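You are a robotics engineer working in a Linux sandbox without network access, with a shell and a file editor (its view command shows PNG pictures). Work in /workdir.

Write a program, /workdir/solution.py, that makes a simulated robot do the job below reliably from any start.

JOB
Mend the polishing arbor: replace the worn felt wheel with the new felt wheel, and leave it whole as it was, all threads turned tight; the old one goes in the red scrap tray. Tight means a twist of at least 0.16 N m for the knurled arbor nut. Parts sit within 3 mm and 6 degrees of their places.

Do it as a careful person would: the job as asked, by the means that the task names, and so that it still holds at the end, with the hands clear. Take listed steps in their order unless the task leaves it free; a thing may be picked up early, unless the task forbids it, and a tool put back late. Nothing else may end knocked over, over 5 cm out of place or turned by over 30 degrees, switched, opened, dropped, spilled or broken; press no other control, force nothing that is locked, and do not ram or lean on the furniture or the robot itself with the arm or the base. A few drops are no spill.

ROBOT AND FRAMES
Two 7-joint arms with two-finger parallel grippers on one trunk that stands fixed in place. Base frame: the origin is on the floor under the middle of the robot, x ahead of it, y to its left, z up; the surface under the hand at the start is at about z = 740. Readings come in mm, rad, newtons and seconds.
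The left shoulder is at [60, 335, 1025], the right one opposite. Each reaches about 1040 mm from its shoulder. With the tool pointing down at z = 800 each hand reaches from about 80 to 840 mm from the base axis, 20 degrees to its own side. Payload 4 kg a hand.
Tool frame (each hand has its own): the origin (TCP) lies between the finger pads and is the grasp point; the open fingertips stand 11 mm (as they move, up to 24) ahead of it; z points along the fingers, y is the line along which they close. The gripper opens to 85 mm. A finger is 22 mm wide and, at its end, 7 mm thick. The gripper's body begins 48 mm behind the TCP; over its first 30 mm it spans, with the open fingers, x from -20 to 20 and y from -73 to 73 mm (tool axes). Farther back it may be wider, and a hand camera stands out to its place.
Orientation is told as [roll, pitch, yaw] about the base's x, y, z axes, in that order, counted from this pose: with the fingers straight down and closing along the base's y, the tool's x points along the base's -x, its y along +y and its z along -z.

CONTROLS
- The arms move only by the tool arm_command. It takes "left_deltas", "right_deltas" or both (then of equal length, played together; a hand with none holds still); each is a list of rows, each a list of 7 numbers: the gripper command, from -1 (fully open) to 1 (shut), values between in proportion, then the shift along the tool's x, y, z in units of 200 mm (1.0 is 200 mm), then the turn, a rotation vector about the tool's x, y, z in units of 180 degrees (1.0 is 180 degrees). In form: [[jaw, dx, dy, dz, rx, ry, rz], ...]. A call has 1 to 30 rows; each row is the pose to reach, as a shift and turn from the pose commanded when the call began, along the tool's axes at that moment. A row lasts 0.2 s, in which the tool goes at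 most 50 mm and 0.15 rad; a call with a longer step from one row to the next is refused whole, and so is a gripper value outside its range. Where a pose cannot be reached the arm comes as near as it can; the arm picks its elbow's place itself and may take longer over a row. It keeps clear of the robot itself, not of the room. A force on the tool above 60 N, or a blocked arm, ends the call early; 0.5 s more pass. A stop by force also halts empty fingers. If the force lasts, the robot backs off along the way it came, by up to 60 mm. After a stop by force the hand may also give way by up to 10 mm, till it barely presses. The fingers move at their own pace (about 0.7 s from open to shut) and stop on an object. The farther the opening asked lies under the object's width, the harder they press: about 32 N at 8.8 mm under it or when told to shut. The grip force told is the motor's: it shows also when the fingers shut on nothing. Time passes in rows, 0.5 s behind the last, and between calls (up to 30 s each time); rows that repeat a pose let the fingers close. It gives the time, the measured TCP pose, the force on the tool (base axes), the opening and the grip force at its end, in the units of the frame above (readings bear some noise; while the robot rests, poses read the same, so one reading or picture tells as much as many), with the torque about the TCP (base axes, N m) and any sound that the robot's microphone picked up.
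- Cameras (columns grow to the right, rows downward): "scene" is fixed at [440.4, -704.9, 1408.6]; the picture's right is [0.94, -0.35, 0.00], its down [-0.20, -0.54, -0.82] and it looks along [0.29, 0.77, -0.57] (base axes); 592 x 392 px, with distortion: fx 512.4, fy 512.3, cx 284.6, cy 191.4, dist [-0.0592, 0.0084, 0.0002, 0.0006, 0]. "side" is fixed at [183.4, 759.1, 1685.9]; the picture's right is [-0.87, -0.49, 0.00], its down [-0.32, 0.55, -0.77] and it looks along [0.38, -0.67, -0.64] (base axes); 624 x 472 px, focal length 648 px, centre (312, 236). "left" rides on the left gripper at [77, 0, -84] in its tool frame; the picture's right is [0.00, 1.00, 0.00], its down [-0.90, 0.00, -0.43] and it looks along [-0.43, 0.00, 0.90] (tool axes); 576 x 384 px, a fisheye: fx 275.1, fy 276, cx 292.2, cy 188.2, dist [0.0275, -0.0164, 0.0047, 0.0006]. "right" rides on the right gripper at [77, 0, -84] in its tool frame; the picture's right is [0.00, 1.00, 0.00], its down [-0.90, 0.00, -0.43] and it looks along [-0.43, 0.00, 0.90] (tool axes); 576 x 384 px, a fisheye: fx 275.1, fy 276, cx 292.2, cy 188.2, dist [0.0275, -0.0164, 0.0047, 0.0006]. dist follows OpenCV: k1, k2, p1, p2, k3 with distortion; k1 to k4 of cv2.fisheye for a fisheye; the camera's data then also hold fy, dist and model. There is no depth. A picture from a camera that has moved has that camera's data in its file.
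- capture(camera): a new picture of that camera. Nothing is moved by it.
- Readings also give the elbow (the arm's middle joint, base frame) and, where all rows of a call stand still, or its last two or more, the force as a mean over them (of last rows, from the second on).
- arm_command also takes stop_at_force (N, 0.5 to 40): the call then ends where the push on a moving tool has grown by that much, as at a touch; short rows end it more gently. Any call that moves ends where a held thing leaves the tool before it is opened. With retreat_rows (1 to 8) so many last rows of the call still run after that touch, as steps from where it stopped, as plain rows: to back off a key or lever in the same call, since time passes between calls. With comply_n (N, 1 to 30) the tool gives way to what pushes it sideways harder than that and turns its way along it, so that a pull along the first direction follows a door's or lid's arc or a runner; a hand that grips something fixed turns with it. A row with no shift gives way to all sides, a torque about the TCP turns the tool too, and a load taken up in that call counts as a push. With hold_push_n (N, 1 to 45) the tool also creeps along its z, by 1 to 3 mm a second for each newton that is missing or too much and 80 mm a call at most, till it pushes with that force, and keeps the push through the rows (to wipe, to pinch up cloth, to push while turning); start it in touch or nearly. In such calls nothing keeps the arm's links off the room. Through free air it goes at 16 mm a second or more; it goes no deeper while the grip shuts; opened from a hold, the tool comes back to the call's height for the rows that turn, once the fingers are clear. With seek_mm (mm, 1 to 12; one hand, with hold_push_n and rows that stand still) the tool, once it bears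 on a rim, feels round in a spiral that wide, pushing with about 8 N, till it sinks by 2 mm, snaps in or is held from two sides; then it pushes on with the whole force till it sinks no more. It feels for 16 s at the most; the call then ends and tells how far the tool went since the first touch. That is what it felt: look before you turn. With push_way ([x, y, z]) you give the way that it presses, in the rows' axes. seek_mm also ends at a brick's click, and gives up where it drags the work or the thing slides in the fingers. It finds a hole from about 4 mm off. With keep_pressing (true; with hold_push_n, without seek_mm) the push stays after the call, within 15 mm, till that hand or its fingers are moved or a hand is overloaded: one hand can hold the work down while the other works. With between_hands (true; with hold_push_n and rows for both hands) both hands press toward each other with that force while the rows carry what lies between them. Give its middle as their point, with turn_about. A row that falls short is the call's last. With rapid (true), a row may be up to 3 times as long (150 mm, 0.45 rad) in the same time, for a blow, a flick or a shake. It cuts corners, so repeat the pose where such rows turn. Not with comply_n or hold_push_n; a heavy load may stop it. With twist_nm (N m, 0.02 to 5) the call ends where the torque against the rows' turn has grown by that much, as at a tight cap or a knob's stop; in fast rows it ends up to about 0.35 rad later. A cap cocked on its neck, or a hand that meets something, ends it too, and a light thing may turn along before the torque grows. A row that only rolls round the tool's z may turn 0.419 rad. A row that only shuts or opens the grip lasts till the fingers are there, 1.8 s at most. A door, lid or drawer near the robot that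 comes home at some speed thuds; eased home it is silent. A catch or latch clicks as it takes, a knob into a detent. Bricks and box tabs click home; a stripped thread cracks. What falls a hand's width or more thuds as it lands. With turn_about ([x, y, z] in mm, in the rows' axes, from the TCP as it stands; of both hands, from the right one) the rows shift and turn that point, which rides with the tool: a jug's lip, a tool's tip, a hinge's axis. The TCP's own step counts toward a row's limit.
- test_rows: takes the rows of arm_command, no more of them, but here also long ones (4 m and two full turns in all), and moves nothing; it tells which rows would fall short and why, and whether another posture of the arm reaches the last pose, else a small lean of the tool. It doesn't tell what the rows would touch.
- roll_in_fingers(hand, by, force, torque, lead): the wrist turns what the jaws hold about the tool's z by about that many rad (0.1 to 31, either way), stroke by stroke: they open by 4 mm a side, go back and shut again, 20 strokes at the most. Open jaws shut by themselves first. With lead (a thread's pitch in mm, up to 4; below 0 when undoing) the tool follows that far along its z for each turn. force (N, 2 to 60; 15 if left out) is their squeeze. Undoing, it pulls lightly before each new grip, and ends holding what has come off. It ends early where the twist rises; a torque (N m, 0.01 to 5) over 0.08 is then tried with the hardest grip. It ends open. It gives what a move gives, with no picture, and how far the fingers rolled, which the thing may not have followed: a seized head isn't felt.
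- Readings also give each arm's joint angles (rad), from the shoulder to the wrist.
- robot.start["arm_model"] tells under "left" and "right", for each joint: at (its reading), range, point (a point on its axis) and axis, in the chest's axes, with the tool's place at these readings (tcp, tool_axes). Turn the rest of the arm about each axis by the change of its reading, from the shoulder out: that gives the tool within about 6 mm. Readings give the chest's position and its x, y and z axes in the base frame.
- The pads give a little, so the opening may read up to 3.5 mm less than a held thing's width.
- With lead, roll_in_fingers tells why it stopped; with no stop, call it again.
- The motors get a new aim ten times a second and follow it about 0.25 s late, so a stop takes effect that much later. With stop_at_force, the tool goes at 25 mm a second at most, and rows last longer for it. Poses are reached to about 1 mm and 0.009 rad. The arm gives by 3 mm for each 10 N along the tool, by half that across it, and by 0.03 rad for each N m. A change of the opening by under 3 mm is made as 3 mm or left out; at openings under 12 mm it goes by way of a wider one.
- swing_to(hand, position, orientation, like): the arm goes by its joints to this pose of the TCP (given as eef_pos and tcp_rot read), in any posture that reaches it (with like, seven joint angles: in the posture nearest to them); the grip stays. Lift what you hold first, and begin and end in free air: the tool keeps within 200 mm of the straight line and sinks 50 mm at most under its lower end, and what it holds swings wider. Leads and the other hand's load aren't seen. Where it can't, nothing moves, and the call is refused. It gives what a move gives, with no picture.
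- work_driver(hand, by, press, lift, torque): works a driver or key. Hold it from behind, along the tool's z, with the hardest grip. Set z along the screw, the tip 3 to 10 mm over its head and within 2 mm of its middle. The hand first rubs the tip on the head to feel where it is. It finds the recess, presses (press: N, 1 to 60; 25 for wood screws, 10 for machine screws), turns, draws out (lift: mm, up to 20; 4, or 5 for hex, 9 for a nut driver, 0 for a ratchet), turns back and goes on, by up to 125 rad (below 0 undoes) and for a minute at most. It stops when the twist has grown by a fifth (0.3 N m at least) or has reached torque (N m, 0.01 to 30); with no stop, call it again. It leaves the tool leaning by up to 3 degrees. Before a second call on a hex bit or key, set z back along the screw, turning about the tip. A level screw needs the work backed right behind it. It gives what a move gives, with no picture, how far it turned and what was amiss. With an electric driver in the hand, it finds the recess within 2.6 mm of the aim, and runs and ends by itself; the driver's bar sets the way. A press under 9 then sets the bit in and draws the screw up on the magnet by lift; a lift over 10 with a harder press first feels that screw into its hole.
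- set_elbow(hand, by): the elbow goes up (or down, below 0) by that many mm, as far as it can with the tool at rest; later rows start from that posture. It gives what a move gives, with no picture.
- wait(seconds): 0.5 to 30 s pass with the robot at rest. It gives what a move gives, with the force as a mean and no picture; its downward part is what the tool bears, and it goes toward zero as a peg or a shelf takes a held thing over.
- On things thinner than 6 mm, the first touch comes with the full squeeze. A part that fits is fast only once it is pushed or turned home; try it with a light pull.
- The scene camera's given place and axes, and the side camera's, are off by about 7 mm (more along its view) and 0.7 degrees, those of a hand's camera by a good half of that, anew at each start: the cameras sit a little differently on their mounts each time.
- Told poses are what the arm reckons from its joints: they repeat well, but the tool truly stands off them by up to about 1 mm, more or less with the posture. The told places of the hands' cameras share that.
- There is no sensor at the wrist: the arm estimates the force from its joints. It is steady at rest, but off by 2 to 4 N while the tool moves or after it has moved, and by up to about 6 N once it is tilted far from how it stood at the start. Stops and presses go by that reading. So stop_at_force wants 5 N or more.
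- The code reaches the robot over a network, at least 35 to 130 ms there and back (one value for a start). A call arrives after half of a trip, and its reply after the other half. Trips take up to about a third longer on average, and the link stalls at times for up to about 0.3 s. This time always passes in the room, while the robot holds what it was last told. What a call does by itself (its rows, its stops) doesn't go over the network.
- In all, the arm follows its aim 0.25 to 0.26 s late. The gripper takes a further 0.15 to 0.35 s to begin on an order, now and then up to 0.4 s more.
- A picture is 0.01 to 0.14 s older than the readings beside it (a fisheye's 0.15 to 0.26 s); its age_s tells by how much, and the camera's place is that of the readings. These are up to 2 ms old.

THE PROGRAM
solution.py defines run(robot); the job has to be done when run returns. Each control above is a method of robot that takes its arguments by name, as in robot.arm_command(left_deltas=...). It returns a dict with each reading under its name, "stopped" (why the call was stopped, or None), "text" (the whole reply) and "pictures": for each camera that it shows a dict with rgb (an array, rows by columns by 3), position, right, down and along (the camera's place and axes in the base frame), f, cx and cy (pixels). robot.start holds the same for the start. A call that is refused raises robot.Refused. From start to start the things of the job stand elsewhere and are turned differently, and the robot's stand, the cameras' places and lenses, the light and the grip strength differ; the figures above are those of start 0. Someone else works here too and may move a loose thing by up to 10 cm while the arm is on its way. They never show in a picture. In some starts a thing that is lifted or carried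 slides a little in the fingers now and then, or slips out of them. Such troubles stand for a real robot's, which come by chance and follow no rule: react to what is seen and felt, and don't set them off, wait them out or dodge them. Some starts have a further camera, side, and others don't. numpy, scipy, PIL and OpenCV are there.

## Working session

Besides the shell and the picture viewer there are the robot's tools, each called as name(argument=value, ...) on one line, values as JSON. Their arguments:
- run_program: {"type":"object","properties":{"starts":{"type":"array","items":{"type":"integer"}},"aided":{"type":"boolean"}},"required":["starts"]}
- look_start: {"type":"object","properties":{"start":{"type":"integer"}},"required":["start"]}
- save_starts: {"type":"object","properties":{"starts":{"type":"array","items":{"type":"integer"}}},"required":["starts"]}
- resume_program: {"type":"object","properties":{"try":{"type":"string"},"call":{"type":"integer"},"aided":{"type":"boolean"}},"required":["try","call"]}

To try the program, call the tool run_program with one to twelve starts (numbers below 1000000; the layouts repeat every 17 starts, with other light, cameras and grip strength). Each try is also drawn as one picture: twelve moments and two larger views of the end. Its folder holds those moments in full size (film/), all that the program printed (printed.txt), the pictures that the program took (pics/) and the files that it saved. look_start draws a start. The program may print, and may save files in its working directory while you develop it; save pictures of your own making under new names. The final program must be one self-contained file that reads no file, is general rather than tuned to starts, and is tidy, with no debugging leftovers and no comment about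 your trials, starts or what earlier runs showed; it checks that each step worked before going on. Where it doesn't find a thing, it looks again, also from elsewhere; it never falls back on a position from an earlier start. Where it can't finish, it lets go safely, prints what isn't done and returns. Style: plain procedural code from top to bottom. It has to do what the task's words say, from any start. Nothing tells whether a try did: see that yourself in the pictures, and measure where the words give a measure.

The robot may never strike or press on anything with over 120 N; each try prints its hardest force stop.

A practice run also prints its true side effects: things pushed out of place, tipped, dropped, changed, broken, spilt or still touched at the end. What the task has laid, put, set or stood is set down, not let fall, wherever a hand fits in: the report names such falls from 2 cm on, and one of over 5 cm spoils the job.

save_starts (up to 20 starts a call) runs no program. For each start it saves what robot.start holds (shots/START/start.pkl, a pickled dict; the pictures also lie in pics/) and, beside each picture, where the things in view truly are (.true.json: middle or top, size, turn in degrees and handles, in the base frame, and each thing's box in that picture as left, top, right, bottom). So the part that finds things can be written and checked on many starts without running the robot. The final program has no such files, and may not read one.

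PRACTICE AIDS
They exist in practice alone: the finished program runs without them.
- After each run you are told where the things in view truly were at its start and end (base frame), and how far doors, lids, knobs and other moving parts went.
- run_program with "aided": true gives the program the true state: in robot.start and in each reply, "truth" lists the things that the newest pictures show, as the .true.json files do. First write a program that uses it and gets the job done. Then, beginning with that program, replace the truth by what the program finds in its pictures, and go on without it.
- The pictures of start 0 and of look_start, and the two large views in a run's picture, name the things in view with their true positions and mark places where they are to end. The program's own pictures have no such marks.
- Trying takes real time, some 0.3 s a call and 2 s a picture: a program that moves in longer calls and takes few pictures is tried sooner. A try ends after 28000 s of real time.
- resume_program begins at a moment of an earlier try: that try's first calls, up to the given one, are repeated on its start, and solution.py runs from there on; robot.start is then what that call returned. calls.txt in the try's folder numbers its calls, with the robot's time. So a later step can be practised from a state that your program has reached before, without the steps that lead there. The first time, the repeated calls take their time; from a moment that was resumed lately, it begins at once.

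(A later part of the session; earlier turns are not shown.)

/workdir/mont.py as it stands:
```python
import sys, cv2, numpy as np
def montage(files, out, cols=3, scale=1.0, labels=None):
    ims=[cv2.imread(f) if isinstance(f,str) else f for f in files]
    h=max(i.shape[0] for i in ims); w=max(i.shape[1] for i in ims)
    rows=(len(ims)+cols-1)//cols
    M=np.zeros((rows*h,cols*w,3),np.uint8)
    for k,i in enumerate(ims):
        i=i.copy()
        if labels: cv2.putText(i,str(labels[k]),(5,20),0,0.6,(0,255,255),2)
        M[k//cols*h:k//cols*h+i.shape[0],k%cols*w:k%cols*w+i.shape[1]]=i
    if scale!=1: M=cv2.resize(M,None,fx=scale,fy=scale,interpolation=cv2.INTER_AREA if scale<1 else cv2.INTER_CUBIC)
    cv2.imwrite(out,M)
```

View /workdir/v/a.png

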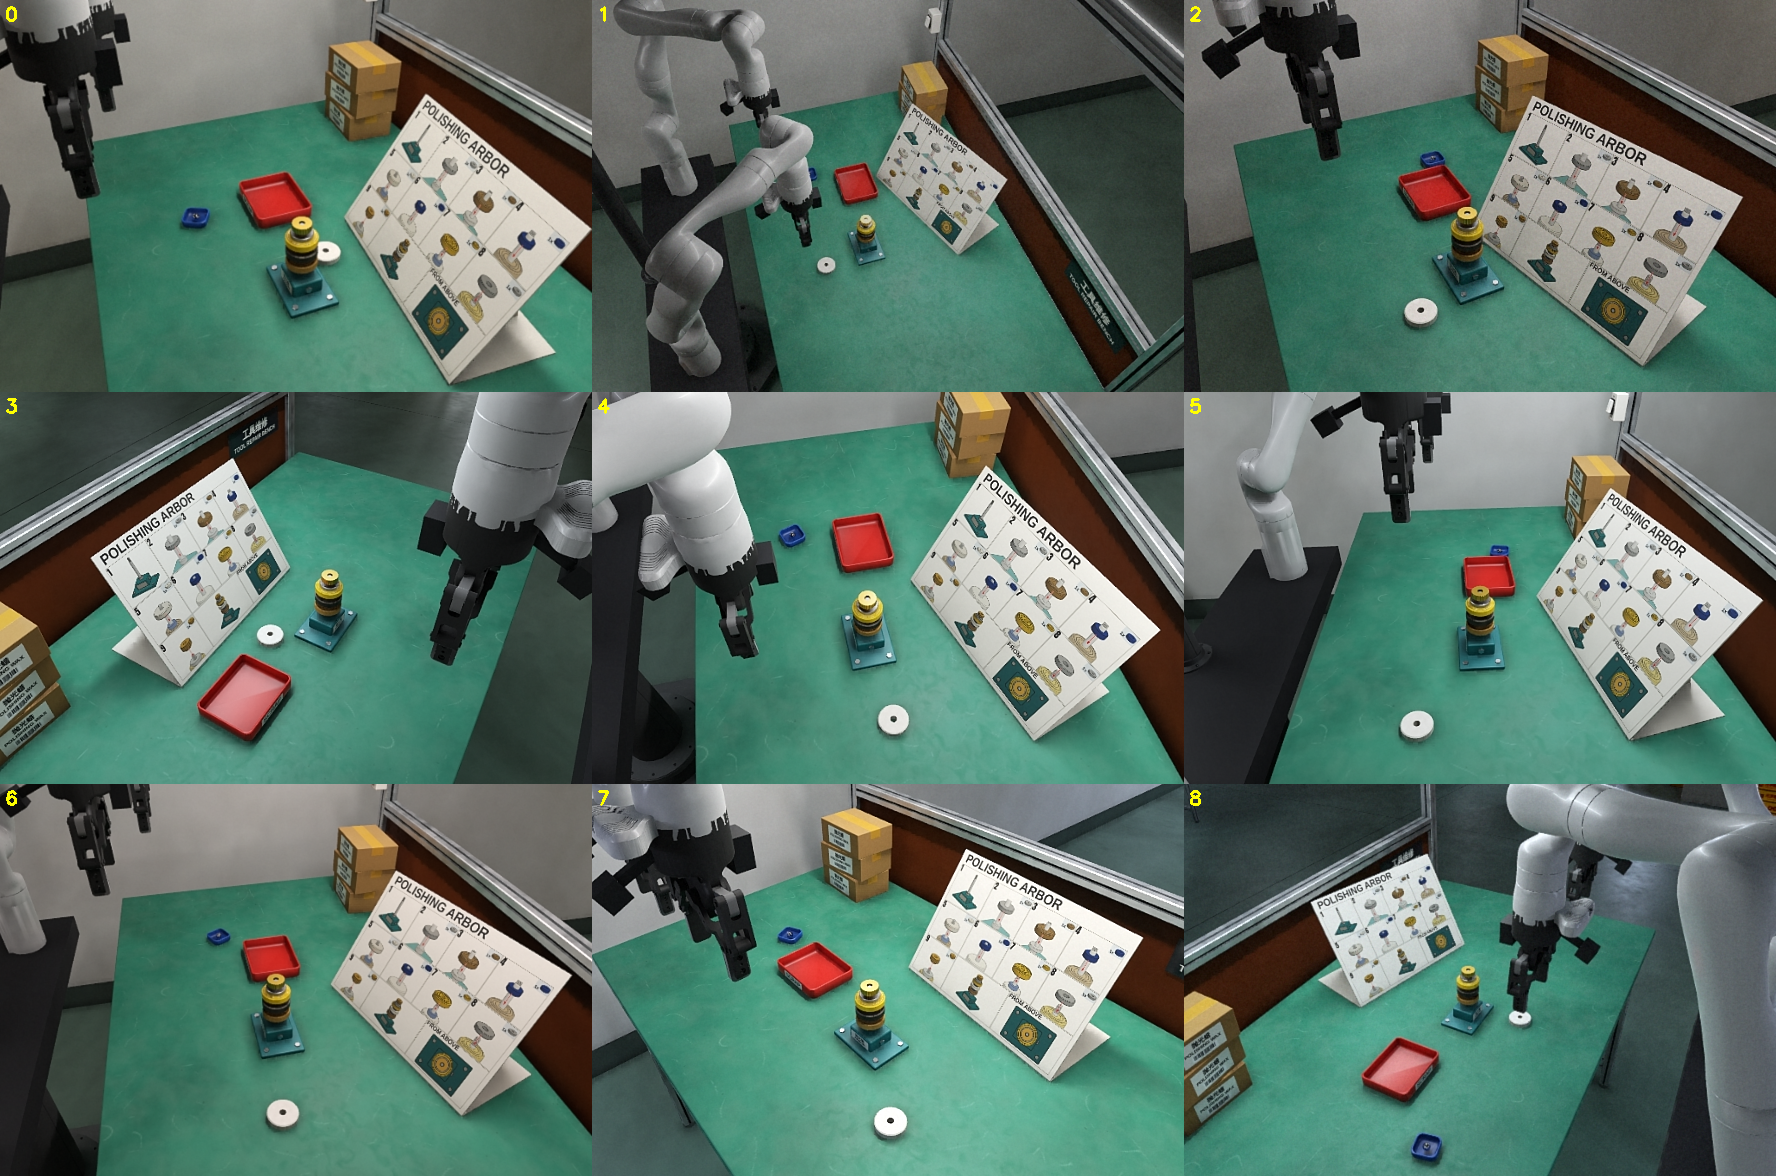

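View /workdir/v/b.png

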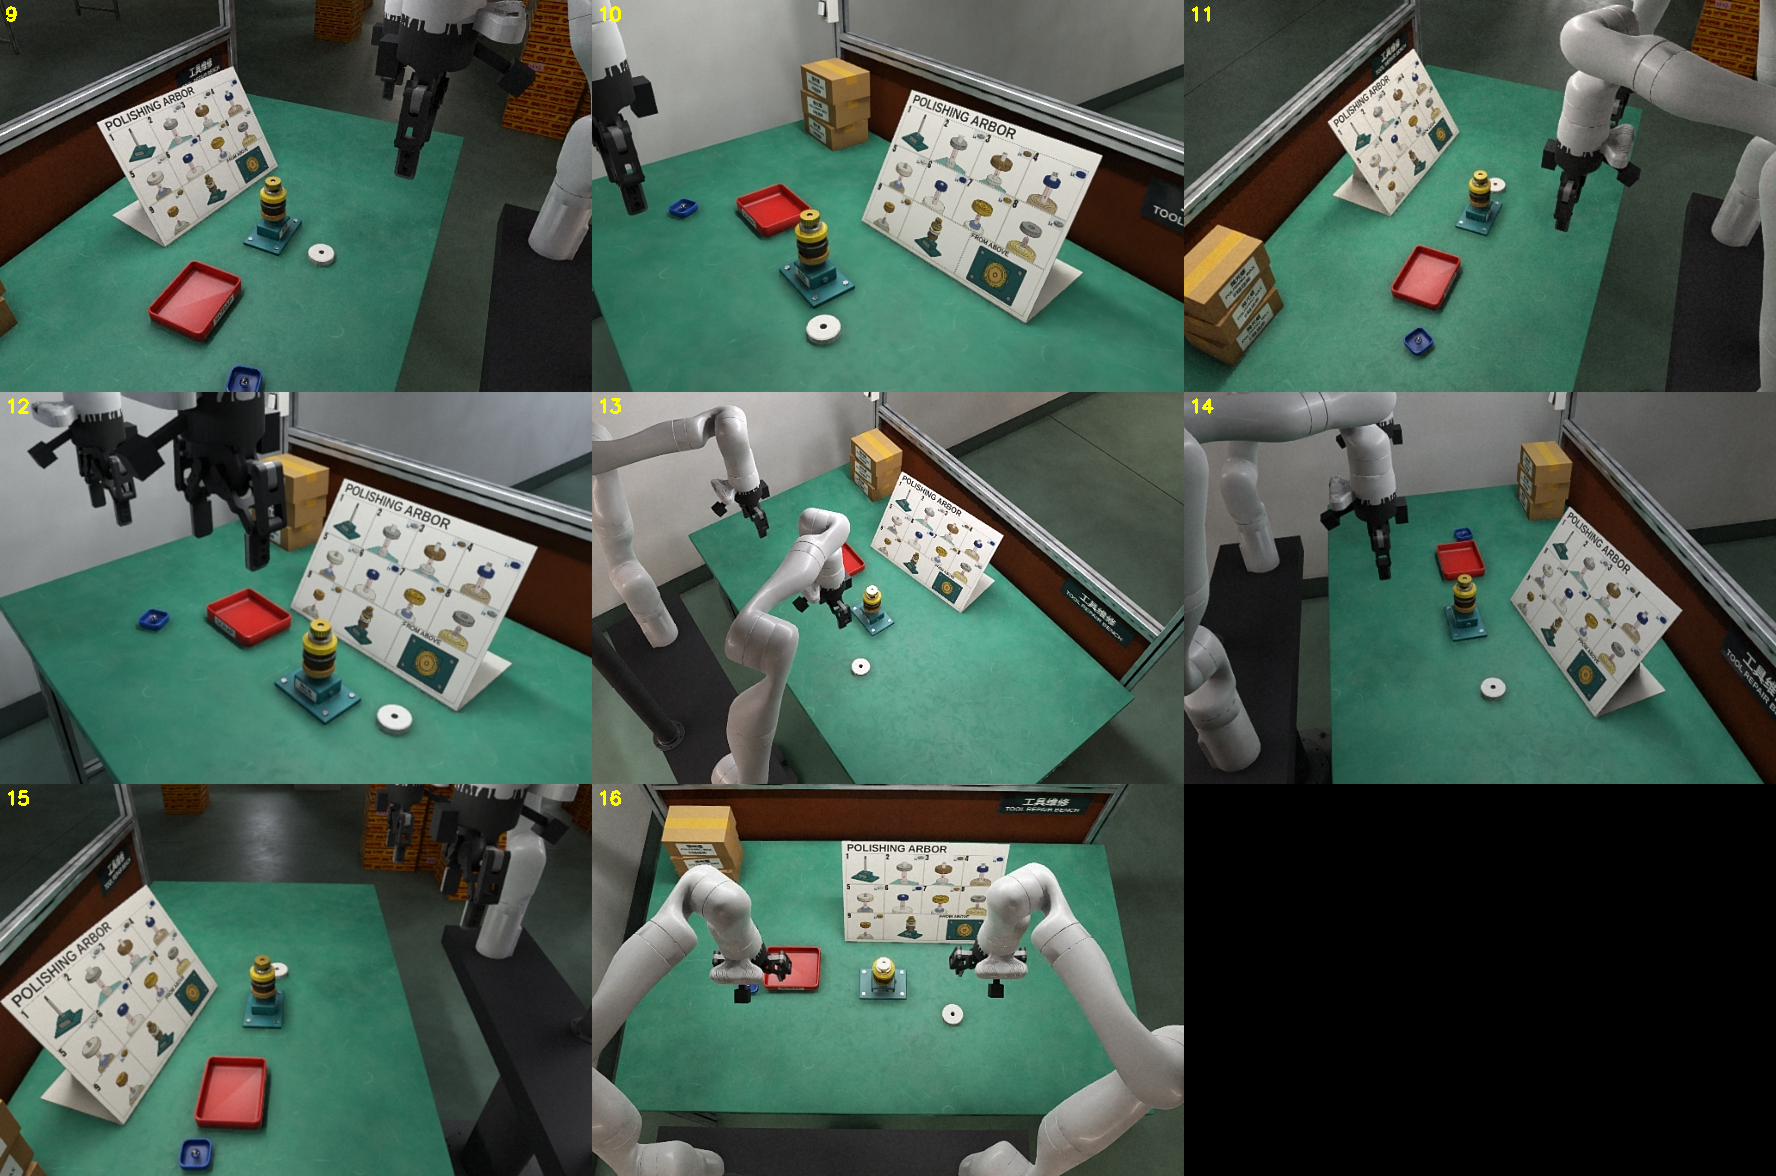

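```bash
cd /workdir; cat > solution.py <<'E'
import numpy as np, os
from scipy.spatial.transform import Rotation as Rot
R0=np.diag([-1.,1,-1])
def rot(rpy): return Rot.from_euler('xyz',rpy).as_matrix()@R0
class Hand:
    def __init__(s,robot,side):
        s.r=robot; s.side=side; s.last=robot.start
        s.p=np.array(robot.start[side+'_eef_pos'],float); s.R=rot(robot.start[side+'_tcp_rot']); s.jaw=-1
    def move(s,p,R=None,jaw=None,step=40,**kw):
        p=np.array(p,float); R=s.R if R is None else R
        if jaw is not None: s.jaw=jaw
        d=s.R.T@(p-s.p); w=Rot.from_matrix(s.R.T@R).as_rotvec()
        n=int(max(1,np.ceil(np.linalg.norm(d)/step),np.ceil(np.linalg.norm(w)/0.13)))
        rows=[[s.jaw,*(d*k/n/200),*(w*k/n/np.pi)] for k in range(1,n+1)]
        s.last=s.r.arm_command(**{s.side+'_deltas':rows},**kw)
        s.p=p; s.R=R
        return s.last
def run(robot):
    print(os.getcwd(), [m for m in dir(robot) if not m.startswith('_')])
    T={t['name']:t for t in robot.start['truth']}
    a=np.array(T['knurled arbor nut']['centre'])
    h=Hand(robot,'right')
    r=h.move([a[0],a[1],1000],rot([0,0,0])); print(r['text'], list(r), list(r['pictures']))
    r=robot.capture(camera='right'); print(r['text'], list(r), list(r['pictures']))
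    h.move([a[0],a[1],910]); robot.capture(camera='right')
    h.move([a[0]+60,a[1],930],rot([0,0.35,0])); robot.capture(camera='right')
    h.move([a[0]-60,a[1],930],rot([0,0,0]))
    h.move([a[0]-50,a[1],840],rot([0,-0.4,0])); robot.capture(camera='right')
    h.move([a[0]-45,a[1],800],rot([0,-0.7,0])); robot.capture(camera='right')
    h.move([a[0]-80,a[1],960],rot([0,-0.5,0]))
    h.move([a[0]+80,a[1]+100,960],rot([0,-0.5,0])); robot.capture(camera='right')
    h.move([a[0]+80,a[1]-100,960],rot([0,-0.5,0])); r=robot.capture(camera='right')
    print(r['truth'])
E
```

```text
(no output)
```

run_program(starts=[1], aided=true)

```text
start 1: the program ran to its end; ended at 17 s after 16 calls; force stops 0; side effects: none; picture: runs/002_start1/film.png
truly, at the start (base frame, mm): sisal wheel middle [600.0, -100.0, 806.0], turned -90.0 degrees; new felt wheel middle [459.0, -137.0, 747.0], turned 71.0 degrees; cotton wheel middle [600.0, -100.0, 854.0], turned -90.0 degrees; arbor flange middle [600.0, -100.0, 865.0], turned -90.0 degrees; knurled arbor nut middle [600.0, -100.0, 879.0], turned -90.0 degrees; worn felt wheel middle [600.0, -100.0, 830.0], turned -90.0 degrees; red scrap tray top [640.0, 150.0, 744.0], turned -90.0 degrees
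truly, at the end (base frame, mm): sisal wheel middle [600.0, -100.0, 806.0], turned -90.0 degrees; new felt wheel middle [459.0, -137.0, 747.0], turned 71.0 degrees; cotton wheel middle [600.0, -100.0, 854.0], turned -90.0 degrees; arbor flange middle [600.0, -100.0, 865.0], turned -90.0 degrees; knurled arbor nut middle [600.0, -100.0, 879.0], turned -90.0 degrees; worn felt wheel middle [600.0, -100.0, 830.0], turned -90.0 degrees; red scrap tray top [640.0, 150.0, 744.0], turned -90.0 degrees; leaflet middle [884.0, 8.0, 873.0], turned -69.0 degrees; scrap tray middle [640.0, 150.0, 755.0], turned -90.0 degrees
 'start']
t: 2.0
left_eef_pos: [366.5, 83.6, 1154.8]
left_tcp_rot: [0.0, 0.0, 0.0]
left_contact_force: [-1.7, -0.9, -0.7]
left_torque: [0.13, -0.21, 0.0]
left_opening: 85.1
left_grasp_force: 0.0
left_joint angles: [0.541, 0.199, -0.173, 1.292, 0.035, 1.655, 2.433]
left_elbow: [133.0, 292.0, 1437.0]
right_eef_pos: [599.5, -99.5, 999.7]
right_tcp_rot: [-0.002, 0.004, -0.002]
right_contact_force: [1.0, -2.9, 0.1]
right_torque: [0.55, 0.19, -0.03]
right_opening: 85.1
right_grasp_force: 0.2
right_joint angles: [0.021, 0.918, -1.096, 0.941, 0.785, 1.639, 2.316]
right_elbow: [391.0, -331.9, 1284.9]
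right joints allow a turn about the tool's z of: [5.934, -0.873]
chest position: [-0.0, 0.0, 1024.8]
chest axes: [[1.0, 0.0001, 0.0], [-0.0001, 1.0, 0.0], [0.0, 0.0, 1.0]] ['stopped', 'text', 't', 'left_eef_pos', 'left_tcp_rot', 'left_contact_force', 'left_torque', 'left_opening', 'left_grasp_force', 'left_joint angles', 'left_elbow', 'right_eef_pos', 'right_tcp_rot', 'right_contact_force', 'right_torque', 'right_opening', 'right_grasp_force', 'right_joint angles', 'right_elbow', "right joints allow a turn about the tool's z of", 'chest position', 'chest axes', 'truth', 'pictures'] []
taken ['stopped', 'text', 'taken', 'truth', 'pictures'] ['right']
[{'name': 'sisal wheel', 'centre': [600.0, -100.0, 806.0], 'size': [56.0, 56.0, 14.0], 'yaw': -90.0, 'tilt': 0, 'foot_top_z': [799.0, 813.0]}, {'name': 'new felt wheel', 'centre': [459.0, -137.0, 747.0], 'size': [56.0, 56.0, 14.0], 'yaw': 71.0, 'tilt': 0, 'foot_top_z': [740.0, 754.0]}, {'name': 'cotton wheel', 'centre': [600.0, -100.0, 854.0], 'size': [56.0, 56.0, 14.0], 'yaw': -90.0, 'tilt': 0, 'foot_top_z': [847.0, 861.0]}, {'name': 'arbor flange', 'centre': [600.0, -100.0, 865.0], 'size': [40.0, 40.0, 9.0], 'yaw': -90.0, 'tilt': 0, 'foot_top_z': [861.0, 870.0]}, {'name': 'knurled arbor nut', 'centre': [600.0, -100.0, 879.0], 'size': [34.0, 34.0, 17.0], 'yaw': -90.0, 'tilt': 0, 'foot_top_z': [871.0, 888.0]}, {'name': 'worn felt wheel', 'centre': [600.0, -100.0, 830.0], 'size': [56.0, 56.0, 14.0], 'yaw': -90.0, 'tilt': 0, 'foot_top_z': [823.0, 837.0]}, {'name': 'red scrap tray', 'top': [640.0, 150.0, 744.0], 'size': [136.0, 106.0], 'yaw': -90.0}, {'name': 'leaflet', 'centre': [884.0, 8.0, 873.0], 'size': [420.0, 193.0, 265.0], 'yaw': -69.0, 'tilt': 0, 'foot_top_z': [740.0, 1005.0]}, {'name': 'scrap tray', 'centre': [640.0, 150.0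, 755.0], 'size': [150.0, 120.0, 30.0], 'yaw': -90.0, 'tilt': 0, 'foot_top_z': [740.0, 770.0]}]
```

```bash
cd /workdir; ls -R runs/002_start1; cat runs/002_start1/calls.txt; head -3 runs/002_start1/printed.txt; python3 -c "
from mont import *; import glob
f=sorted(glob.glob('runs/002_start1/pics/*right.png'));print(f)
montage(f[-6:],'v/a.png',2,scale=1.5)
"
```

```text
runs/002_start1:
calls.txt
film
film.png
pics
printed.txt
solution.py

runs/002_start1/film:
00_0s.png
01_0s.png
02_5s.png
03_5s.png
04_5s.png
05_11s.png
06_11s.png
07_17s.png
08_17s.png
09_17s.png
10_17s.png
11_17s.png

runs/002_start1/pics:
000_left.json
000_left.png
000_right.json
000_right.png
000_scene.json
000_scene.png
000_side.json
000_side.png
002_right.json
002_right.png
004_right.json
004_right.png
007_right.json
007_right.png
010_right.json
010_right.png
013_right.json
013_right.png
016_right.json
016_right.png
019_right.json
019_right.png
1 2.0 s arm_command
2 2.1 s capture
3 3.3 s arm_command
4 3.4 s capture
5 5.1 s arm_command
6 5.2 s capture
7 7.7 s arm_command
8 9.2 s arm_command
9 9.3 s capture
10 10.8 s arm_command
11 10.9 s capture
12 12.5 s arm_command
13 14.2 s arm_command
14 14.3 s capture
15 16.7 s arm_command
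16 16.8 s capture
/workdir/runs/002_start1 ['Refused', 'start']
t: 2.0
left_eef_pos: [366.5, 83.6, 1154.8]
['runs/002_start1/pics/000_right.png', 'runs/002_start1/pics/002_right.png', 'runs/002_start1/pics/004_right.png', 'runs/002_start1/pics/007_right.png', 'runs/002_start1/pics/010_right.png', 'runs/002_start1/pics/013_right.png', 'runs/002_start1/pics/016_right.png', 'runs/002_start1/pics/019_right.png']
```

View /workdir/runs/002_start1/film.png

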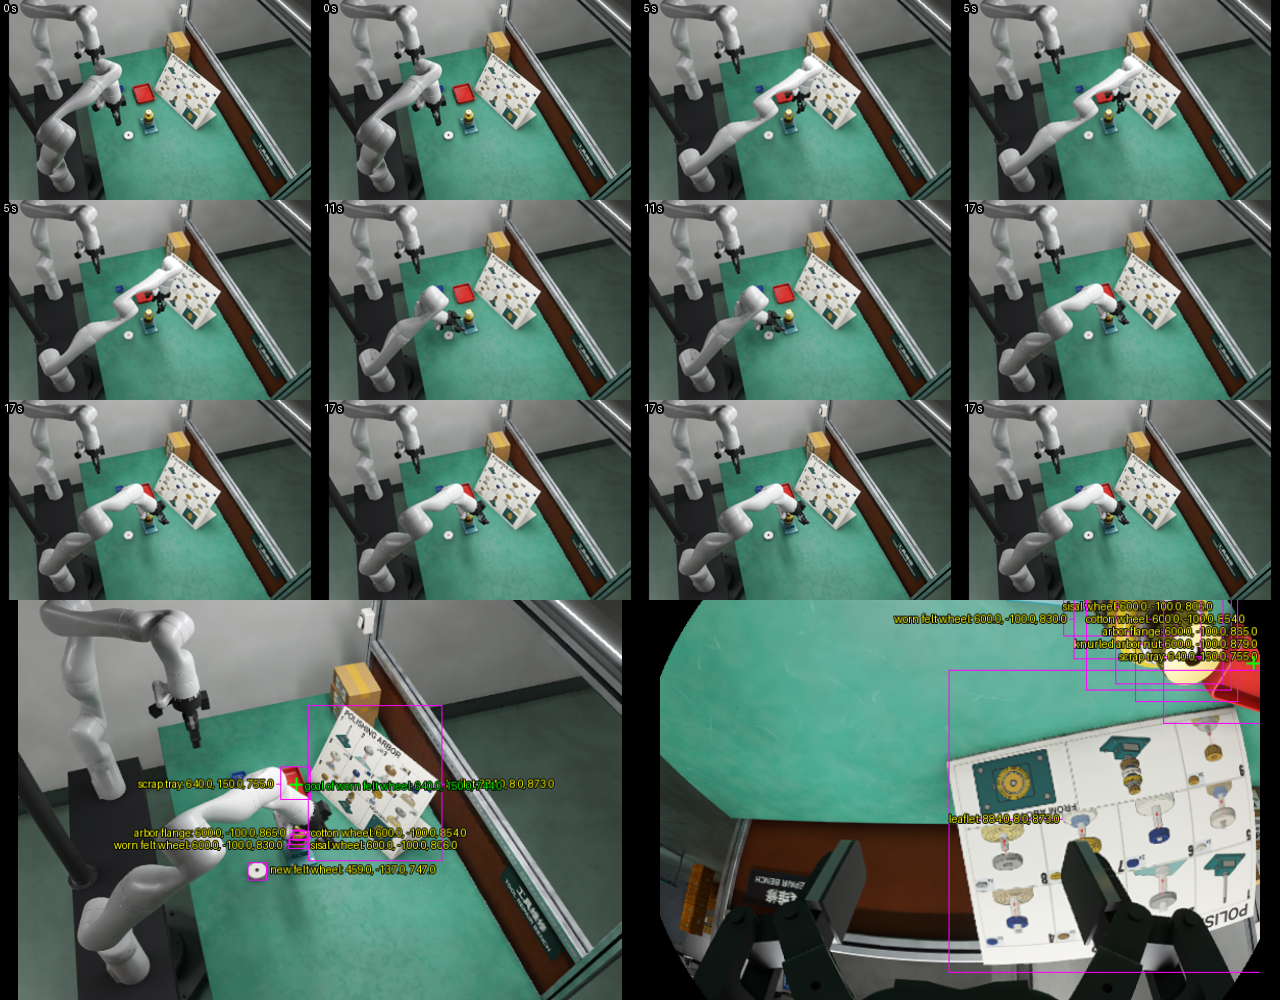

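View /workdir/v/a.png

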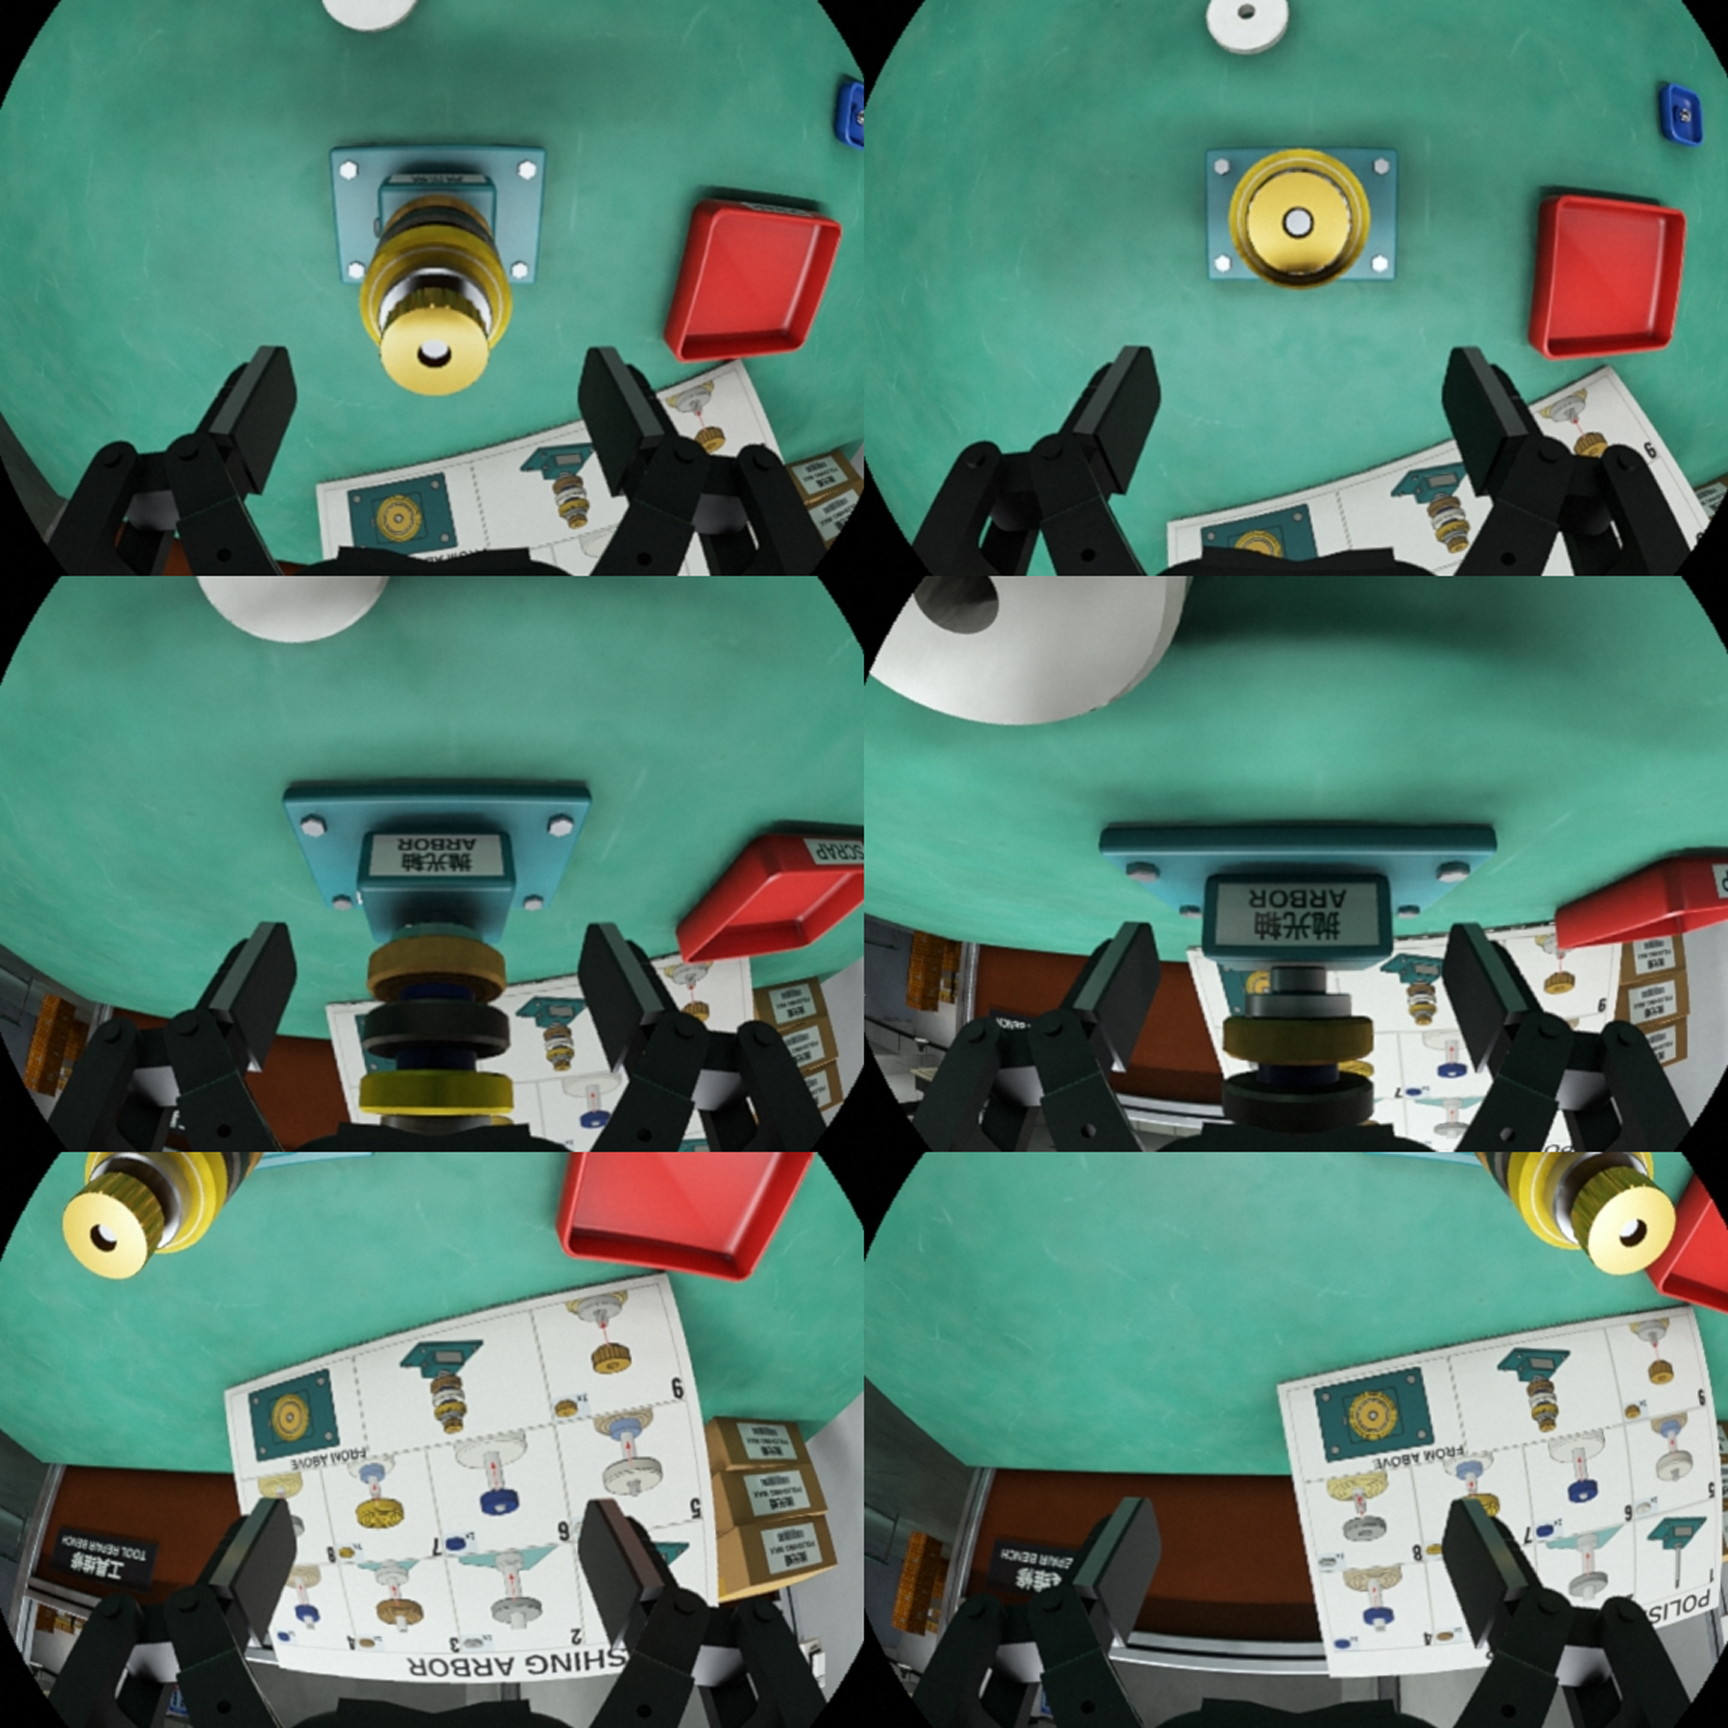

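```bash
cd /workdir; python3 -c "
from mont import *; import glob
f=sorted(glob.glob('runs/002_start1/pics/*right.png'))
montage([f[1],f[2]],'v/b.png',2,scale=1.5)
"
```

```text
(no output)
```

View /workdir/v/b.png

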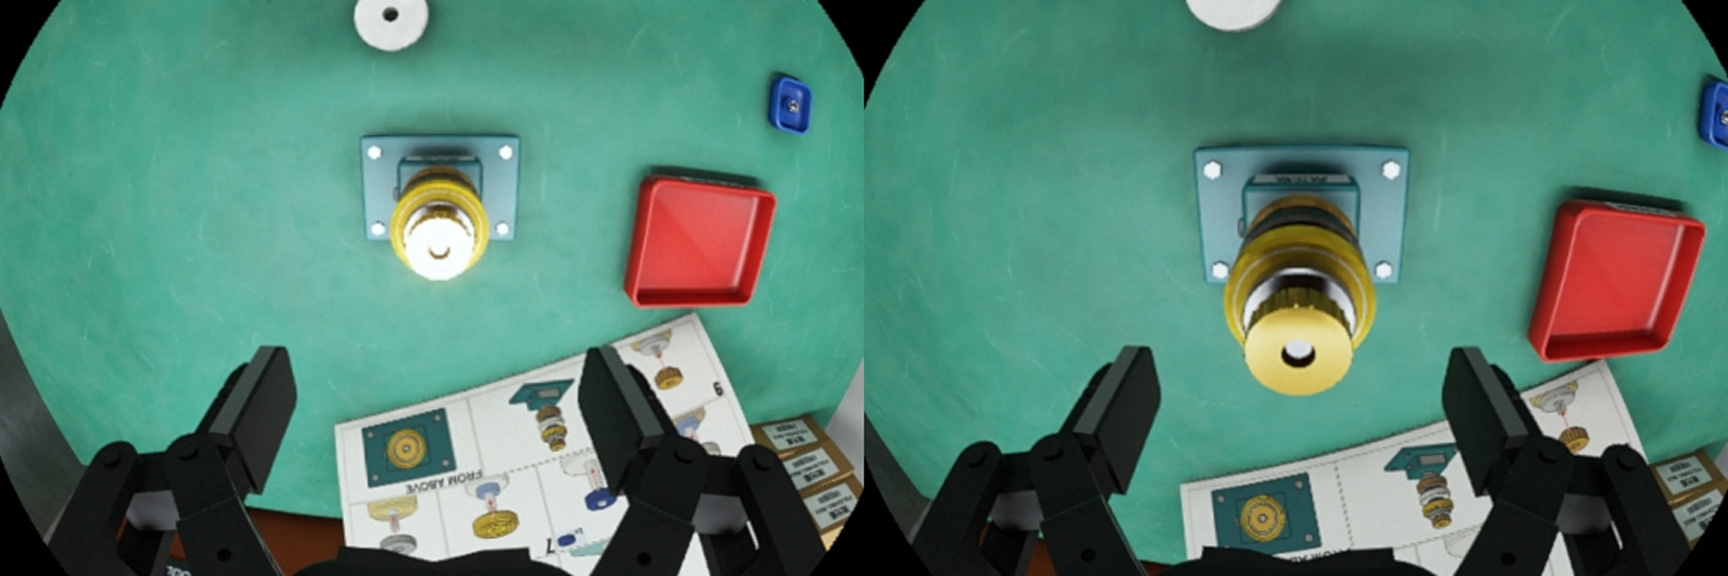

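```bash
cd /workdir; cat > dev.py <<'E'
import numpy as np, os
from scipy.spatial.transform import Rotation as Rot
R0=np.diag([-1.,1,-1])
def rot(rpy): return Rot.from_euler('xyz',rpy).as_matrix()@R0
def tip(w):
    return 24-57.15*(0.9956-np.sqrt(1-(-0.094+w/114.3)**2))
def jaw(w): return float(np.clip(1-2*w/85,-1,1))
class Hand:
    def __init__(s,robot,side):
        s.r=robot; s.side=side; s.last=robot.start
        s.sync(robot.start); s.jaw=-1
    def sync(s,r):
        s.last=r; s.p=np.array(r[s.side+'_eef_pos'],float); s.R=rot(r[s.side+'_tcp_rot'])
    def show(s,tag=''):
        r=s.last; k=s.side
        print(tag,r['t'],r[k+'_eef_pos'],r[k+'_tcp_rot'],'F',r[k+'_contact_force'],'T',r[k+'_torque'],'o',r[k+'_opening'],r[k+'_grasp_force'],r['stopped'])
    def move(s,p,R=None,jaw=None,step=40,hold=0,**kw):
        p=np.array(p,float); R=s.R if R is None else R
        if jaw is not None: s.jaw=jaw
        d=s.R.T@(p-s.p); w=Rot.from_matrix(s.R.T@R).as_rotvec()
        n=int(max(1,np.ceil(np.linalg.norm(d)/step),np.ceil(np.linalg.norm(w)/0.13)))
        rows=[[s.jaw,*(d*k/n/200),*(w*k/n/np.pi)] for k in range(1,n+1)]
        rows+=[rows[-1]]*hold
        s.last=s.r.arm_command(**{s.side+'_deltas':rows},**kw)
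        s.p=p; s.R=R
        if s.last['stopped']: s.sync(s.last)
        s.show('move %s'%np.round(p,1))
        return s.last
    def grip(s,w):
        return s.move(s.p,jaw=jaw(w),hold=1)
def brief(r):
    return '\n'.join(l for l in r['text'].split('\n') if not l.startswith(('left_','chest','right_joint a','right_elbow')))
def truth(r):
    for t in r['truth']: print('     ',t['name'],t.get('centre'),t['yaw'],t.get('tilt'),t['size'])
E
cat > solution.py <<'E'
import sys; sys.path.insert(0,'/workdir')
from dev import *
def run(robot):
    T={t['name']:t for t in robot.start['truth']}
    a=np.array(T['knurled arbor nut']['centre'])
    h=Hand(robot,'right')
    h.move([a[0],a[1],960],rot([0,0,0]),jaw=jaw(50))
    h.move([a[0],a[1],896],step=20,hold=2); robot.capture(camera='right')
    h.grip(28); truth(robot.capture(camera='right'))
    for i in range(6):
        r=robot.roll_in_fingers(hand='right',by=-6.28,lead=-1.5,force=30,torque=0.6); print(brief(r))
        truth(robot.capture(camera='right'))
        if r['right_grasp_force']>5: break
E
```

```text
(no output)
```

run_program(starts=[1], aided=true)

```text
start 1: the program ran to its end; ended at 239 s after 17 calls; force stops 0; side effects: none; picture: runs/003_start1/film.png
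truly, at the start (base frame, mm): sisal wheel middle [600.0, -100.0, 806.0], turned -90.0 degrees; new felt wheel middle [459.0, -137.0, 747.0], turned 71.0 degrees; cotton wheel middle [600.0, -100.0, 854.0], turned -90.0 degrees; arbor flange middle [600.0, -100.0, 865.0], turned -90.0 degrees; knurled arbor nut middle [600.0, -100.0, 879.0], turned -90.0 degrees; worn felt wheel middle [600.0, -100.0, 830.0], turned -90.0 degrees; red scrap tray top [640.0, 150.0, 744.0], turned -90.0 degrees
truly, at the end (base frame, mm): sisal wheel middle [600.0, -100.0, 806.0], turned -90.0 degrees; new felt wheel middle [459.0, -137.0, 747.0], turned 71.0 degrees; cotton wheel middle [600.0, -100.0, 854.0], turned -90.0 degrees; arbor flange middle [600.0, -100.0, 865.0], turned -90.0 degrees; knurled arbor nut middle [600.0, -100.0, 888.0], turned -94.0 degrees; worn felt wheel middle [600.0, -100.0, 830.0], turned -90.0 degrees; red scrap tray top [640.0, 150.0, 744.0], turned -90.0 degrees; scrap tray middle [640.0, 150.0, 755.0], turned -90.0 degrees; leaflet middle [884.0, 8.0, 873.0], turned -69.0 degrees; steel test ball middle [492.0, 242.0, 752.0], turned -91.0 degrees; odds tin middle [492.0, 242.0, 749.0], turned -91.0 degrees
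, 40.0, 9.0]
      knurled arbor nut [600.0, -100.0, 885.0] -93.0 0 [34.0, 34.0, 17.0]
      worn felt wheel [600.0, -100.0, 830.0] -90.0 0 [56.0, 56.0, 14.0]
      red scrap tray None -90.0 None [136.0, 106.0]
      scrap tray [640.0, 150.0, 755.0] -90.0 0 [150.0, 120.0, 30.0]
      leaflet [884.0, 8.0, 873.0] -69.0 0 [420.0, 193.0, 265.0]
      steel test ball [492.0, 242.0, 752.0] -91.0 0 [16.0, 16.0, 16.0]
      odds tin [492.0, 242.0, 749.0] -91.0 0 [52.0, 52.0, 18.0]
t: 199.8
right_eef_pos: [600.6, -100.2, 903.1]
right_tcp_rot: [0.007, 0.0, -0.028]
right_contact_force: [0.5, -1.3, 1.1]
right_mean force: [0.28, -1.16, 0.59]
right_torque: [0.27, 0.24, -0.15]
right_opening: 50.8
right_grasp_force: 0.1
fingers rolled: -6.283
strokes: 3
      sisal wheel [600.0, -100.0, 806.0] -90.0 0 [56.0, 56.0, 14.0]
      new felt wheel [459.0, -137.0, 747.0] 71.0 0 [56.0, 56.0, 14.0]
      cotton wheel [600.0, -100.0, 854.0] -90.0 0 [56.0, 56.0, 14.0]
      arbor flange [600.0, -100.0, 865.0] -90.0 0 [40.0, 40.0, 9.0]
      knurled arbor nut [600.0, -100.0, 887.0] -93.0 0 [34.0, 34.0, 17.0]
      worn felt wheel [600.0, -100.0, 830.0] -90.0 0 [56.0, 56.0, 14.0]
      red scrap tray None -90.0 None [136.0, 106.0]
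      scrap tray [640.0, 150.0, 755.0] -90.0 0 [150.0, 120.0, 30.0]
      leaflet [884.0, 8.0, 873.0] -69.0 0 [420.0, 193.0, 265.0]
      steel test ball [492.0, 242.0, 752.0] -91.0 0 [16.0, 16.0, 16.0]
      odds tin [492.0, 242.0, 749.0] -91.0 0 [52.0, 52.0, 18.0]
t: 238.7
right_eef_pos: [600.6, -100.3, 904.5]
right_tcp_rot: [0.002, 0.007, -0.033]
right_contact_force: [3.0, -1.6, 0.0]
right_mean force: [3.06, -1.6, -0.03]
right_torque: [0.37, 0.58, -0.18]
right_opening: 50.8
right_grasp_force: 0.1
fingers rolled: -6.283
strokes: 3
      sisal wheel [600.0, -100.0, 806.0] -90.0 0 [56.0, 56.0, 14.0]
      new felt wheel [459.0, -137.0, 747.0] 71.0 0 [56.0, 56.0, 14.0]
      cotton wheel [600.0, -100.0, 854.0] -90.0 0 [56.0, 56.0, 14.0]
      arbor flange [600.0, -100.0, 865.0] -90.0 0 [40.0, 40.0, 9.0]
      knurled arbor nut [600.0, -100.0, 888.0] -94.0 0 [34.0, 34.0, 17.0]
      worn felt wheel [600.0, -100.0, 830.0] -90.0 0 [56.0, 56.0, 14.0]
      red scrap tray None -90.0 None [136.0, 106.0]
      scrap tray [640.0, 150.0, 755.0] -90.0 0 [150.0, 120.0, 30.0]
      leaflet [884.0, 8.0, 873.0] -69.0 0 [420.0, 193.0, 265.0]
      steel test ball [492.0, 242.0, 752.0] -91.0 0 [16.0, 16.0, 16.0]
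      odds tin [492.0, 242.0, 749.0] -91.0 0 [52.0, 52.0, 18.0]
```

```bash
cd /workdir; d=$(ls -d runs/* | tail -1); echo $d; cat $d/printed.txt | grep -v -E "^ +(sisal|new|red|leaf|scrap|worn)"
```

```text
runs/003_start1
move [ 600. -100.  960.] 2.2 [599.4, -99.3, 959.4] [-0.002, 0.002, -0.002] F [1.1, -1.3, 0.2] T [0.36, 0.11, 0.0] o 50.4 0.2 None
move [ 600. -100.  896.] 4.0 [599.7, -99.7, 895.8] [0.0, -0.002, -0.002] F [1.3, -1.5, 0.9] T [0.29, 0.42, -0.05] o 50.4 0.0 None
move [ 600. -100.  896.] 5.9 [599.6, -100.2, 896.0] [-0.003, -0.002, -0.002] F [-0.2, -4.0, 1.3] T [0.35, 0.41, -0.03] o 34.0 27.5 None
      cotton wheel [600.0, -100.0, 854.0] -90.0 0 [56.0, 56.0, 14.0]
      arbor flange [600.0, -100.0, 865.0] -90.0 0 [40.0, 40.0, 9.0]
      knurled arbor nut [600.0, -100.0, 879.0] -90.0 0 [34.0, 34.0, 17.0]
      steel test ball [492.0, 242.0, 752.0] -91.0 0 [16.0, 16.0, 16.0]
      odds tin [492.0, 242.0, 749.0] -91.0 0 [52.0, 52.0, 18.0]
t: 44.9
right_eef_pos: [600.1, -100.4, 897.2]
right_tcp_rot: [0.0, -0.005, -0.007]
right_contact_force: [1.1, -2.8, -0.7]
right_mean force: [1.14, -2.73, -0.96]
right_torque: [0.52, 0.31, 0.03]
right_opening: 50.8
right_grasp_force: 0.0
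fingers rolled: -6.283
strokes: 3
      cotton wheel [600.0, -100.0, 854.0] -90.0 0 [56.0, 56.0, 14.0]
      arbor flange [600.0, -100.0, 865.0] -90.0 0 [40.0, 40.0, 9.0]
      knurled arbor nut [600.0, -100.0, 881.0] -91.0 0 [34.0, 34.0, 17.0]
      steel test ball [492.0, 242.0, 752.0] -91.0 0 [16.0, 16.0, 16.0]
      odds tin [492.0, 242.0, 749.0] -91.0 0 [52.0, 52.0, 18.0]
t: 83.5
right_eef_pos: [599.4, -100.4, 899.1]
right_tcp_rot: [0.009, -0.007, -0.014]
right_contact_force: [1.7, -1.2, -0.4]
right_mean force: [1.42, -1.15, -0.59]
right_torque: [0.31, 0.4, 0.01]
right_opening: 50.8
right_grasp_force: 0.0
fingers rolled: -6.283
strokes: 3
      cotton wheel [600.0, -100.0, 854.0] -90.0 0 [56.0, 56.0, 14.0]
      arbor flange [600.0, -100.0, 865.0] -90.0 0 [40.0, 40.0, 9.0]
      knurled arbor nut [600.0, -100.0, 882.0] -91.0 0 [34.0, 34.0, 17.0]
      steel test ball [492.0, 242.0, 752.0] -91.0 0 [16.0, 16.0, 16.0]
      odds tin [492.0, 242.0, 749.0] -91.0 0 [52.0, 52.0, 18.0]
t: 122.5
right_eef_pos: [599.5, -100.3, 900.1]
right_tcp_rot: [0.011, -0.007, -0.026]
right_contact_force: [4.1, -0.5, 1.9]
right_mean force: [3.84, -0.71, 1.75]
right_torque: [0.25, 0.68, -0.03]
right_opening: 50.8
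right_grasp_force: 0.2
fingers rolled: -6.283
strokes: 3
      cotton wheel [600.0, -100.0, 854.0] -90.0 0 [56.0, 56.0, 14.0]
      arbor flange [600.0, -100.0, 865.0] -90.0 0 [40.0, 40.0, 9.0]
      knurled arbor nut [600.0, -100.0, 884.0] -92.0 0 [34.0, 34.0, 17.0]
      steel test ball [492.0, 242.0, 752.0] -91.0 0 [16.0, 16.0, 16.0]
      odds tin [492.0, 242.0, 749.0] -91.0 0 [52.0, 52.0, 18.0]
t: 161.2
right_eef_pos: [599.9, -100.4, 901.5]
right_tcp_rot: [0.01, -0.003, -0.028]
right_contact_force: [0.3, -0.2, 1.2]
right_mean force: [0.26, -0.26, 1.02]
right_torque: [0.08, 0.21, -0.09]
right_opening: 50.8
right_grasp_force: 0.1
fingers rolled: -6.283
strokes: 3
      cotton wheel [600.0, -100.0, 854.0] -90.0 0 [56.0, 56.0, 14.0]
      arbor flange [600.0, -100.0, 865.0] -90.0 0 [40.0, 40.0, 9.0]
      knurled arbor nut [600.0, -100.0, 885.0] -93.0 0 [34.0, 34.0, 17.0]
      steel test ball [492.0, 242.0, 752.0] -91.0 0 [16.0, 16.0, 16.0]
      odds tin [492.0, 242.0, 749.0] -91.0 0 [52.0, 52.0, 18.0]
t: 199.8
right_eef_pos: [600.6, -100.2, 903.1]
right_tcp_rot: [0.007, 0.0, -0.028]
right_contact_force: [0.5, -1.3, 1.1]
right_mean force: [0.28, -1.16, 0.59]
right_torque: [0.27, 0.24, -0.15]
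right_opening: 50.8
right_grasp_force: 0.1
fingers rolled: -6.283
strokes: 3
      cotton wheel [600.0, -100.0, 854.0] -90.0 0 [56.0, 56.0, 14.0]
      arbor flange [600.0, -100.0, 865.0] -90.0 0 [40.0, 40.0, 9.0]
      knurled arbor nut [600.0, -100.0, 887.0] -93.0 0 [34.0, 34.0, 17.0]
      steel test ball [492.0, 242.0, 752.0] -91.0 0 [16.0, 16.0, 16.0]
      odds tin [492.0, 242.0, 749.0] -91.0 0 [52.0, 52.0, 18.0]
t: 238.7
right_eef_pos: [600.6, -100.3, 904.5]
right_tcp_rot: [0.002, 0.007, -0.033]
right_contact_force: [3.0, -1.6, 0.0]
right_mean force: [3.06, -1.6, -0.03]
right_torque: [0.37, 0.58, -0.18]
right_opening: 50.8
right_grasp_force: 0.1
fingers rolled: -6.283
strokes: 3
      cotton wheel [600.0, -100.0, 854.0] -90.0 0 [56.0, 56.0, 14.0]
      arbor flange [600.0, -100.0, 865.0] -90.0 0 [40.0, 40.0, 9.0]
      knurled arbor nut [600.0, -100.0, 888.0] -94.0 0 [34.0, 34.0, 17.0]
      steel test ball [492.0, 242.0, 752.0] -91.0 0 [16.0, 16.0, 16.0]
      odds tin [492.0, 242.0, 749.0] -91.0 0 [52.0, 52.0, 18.0]
```

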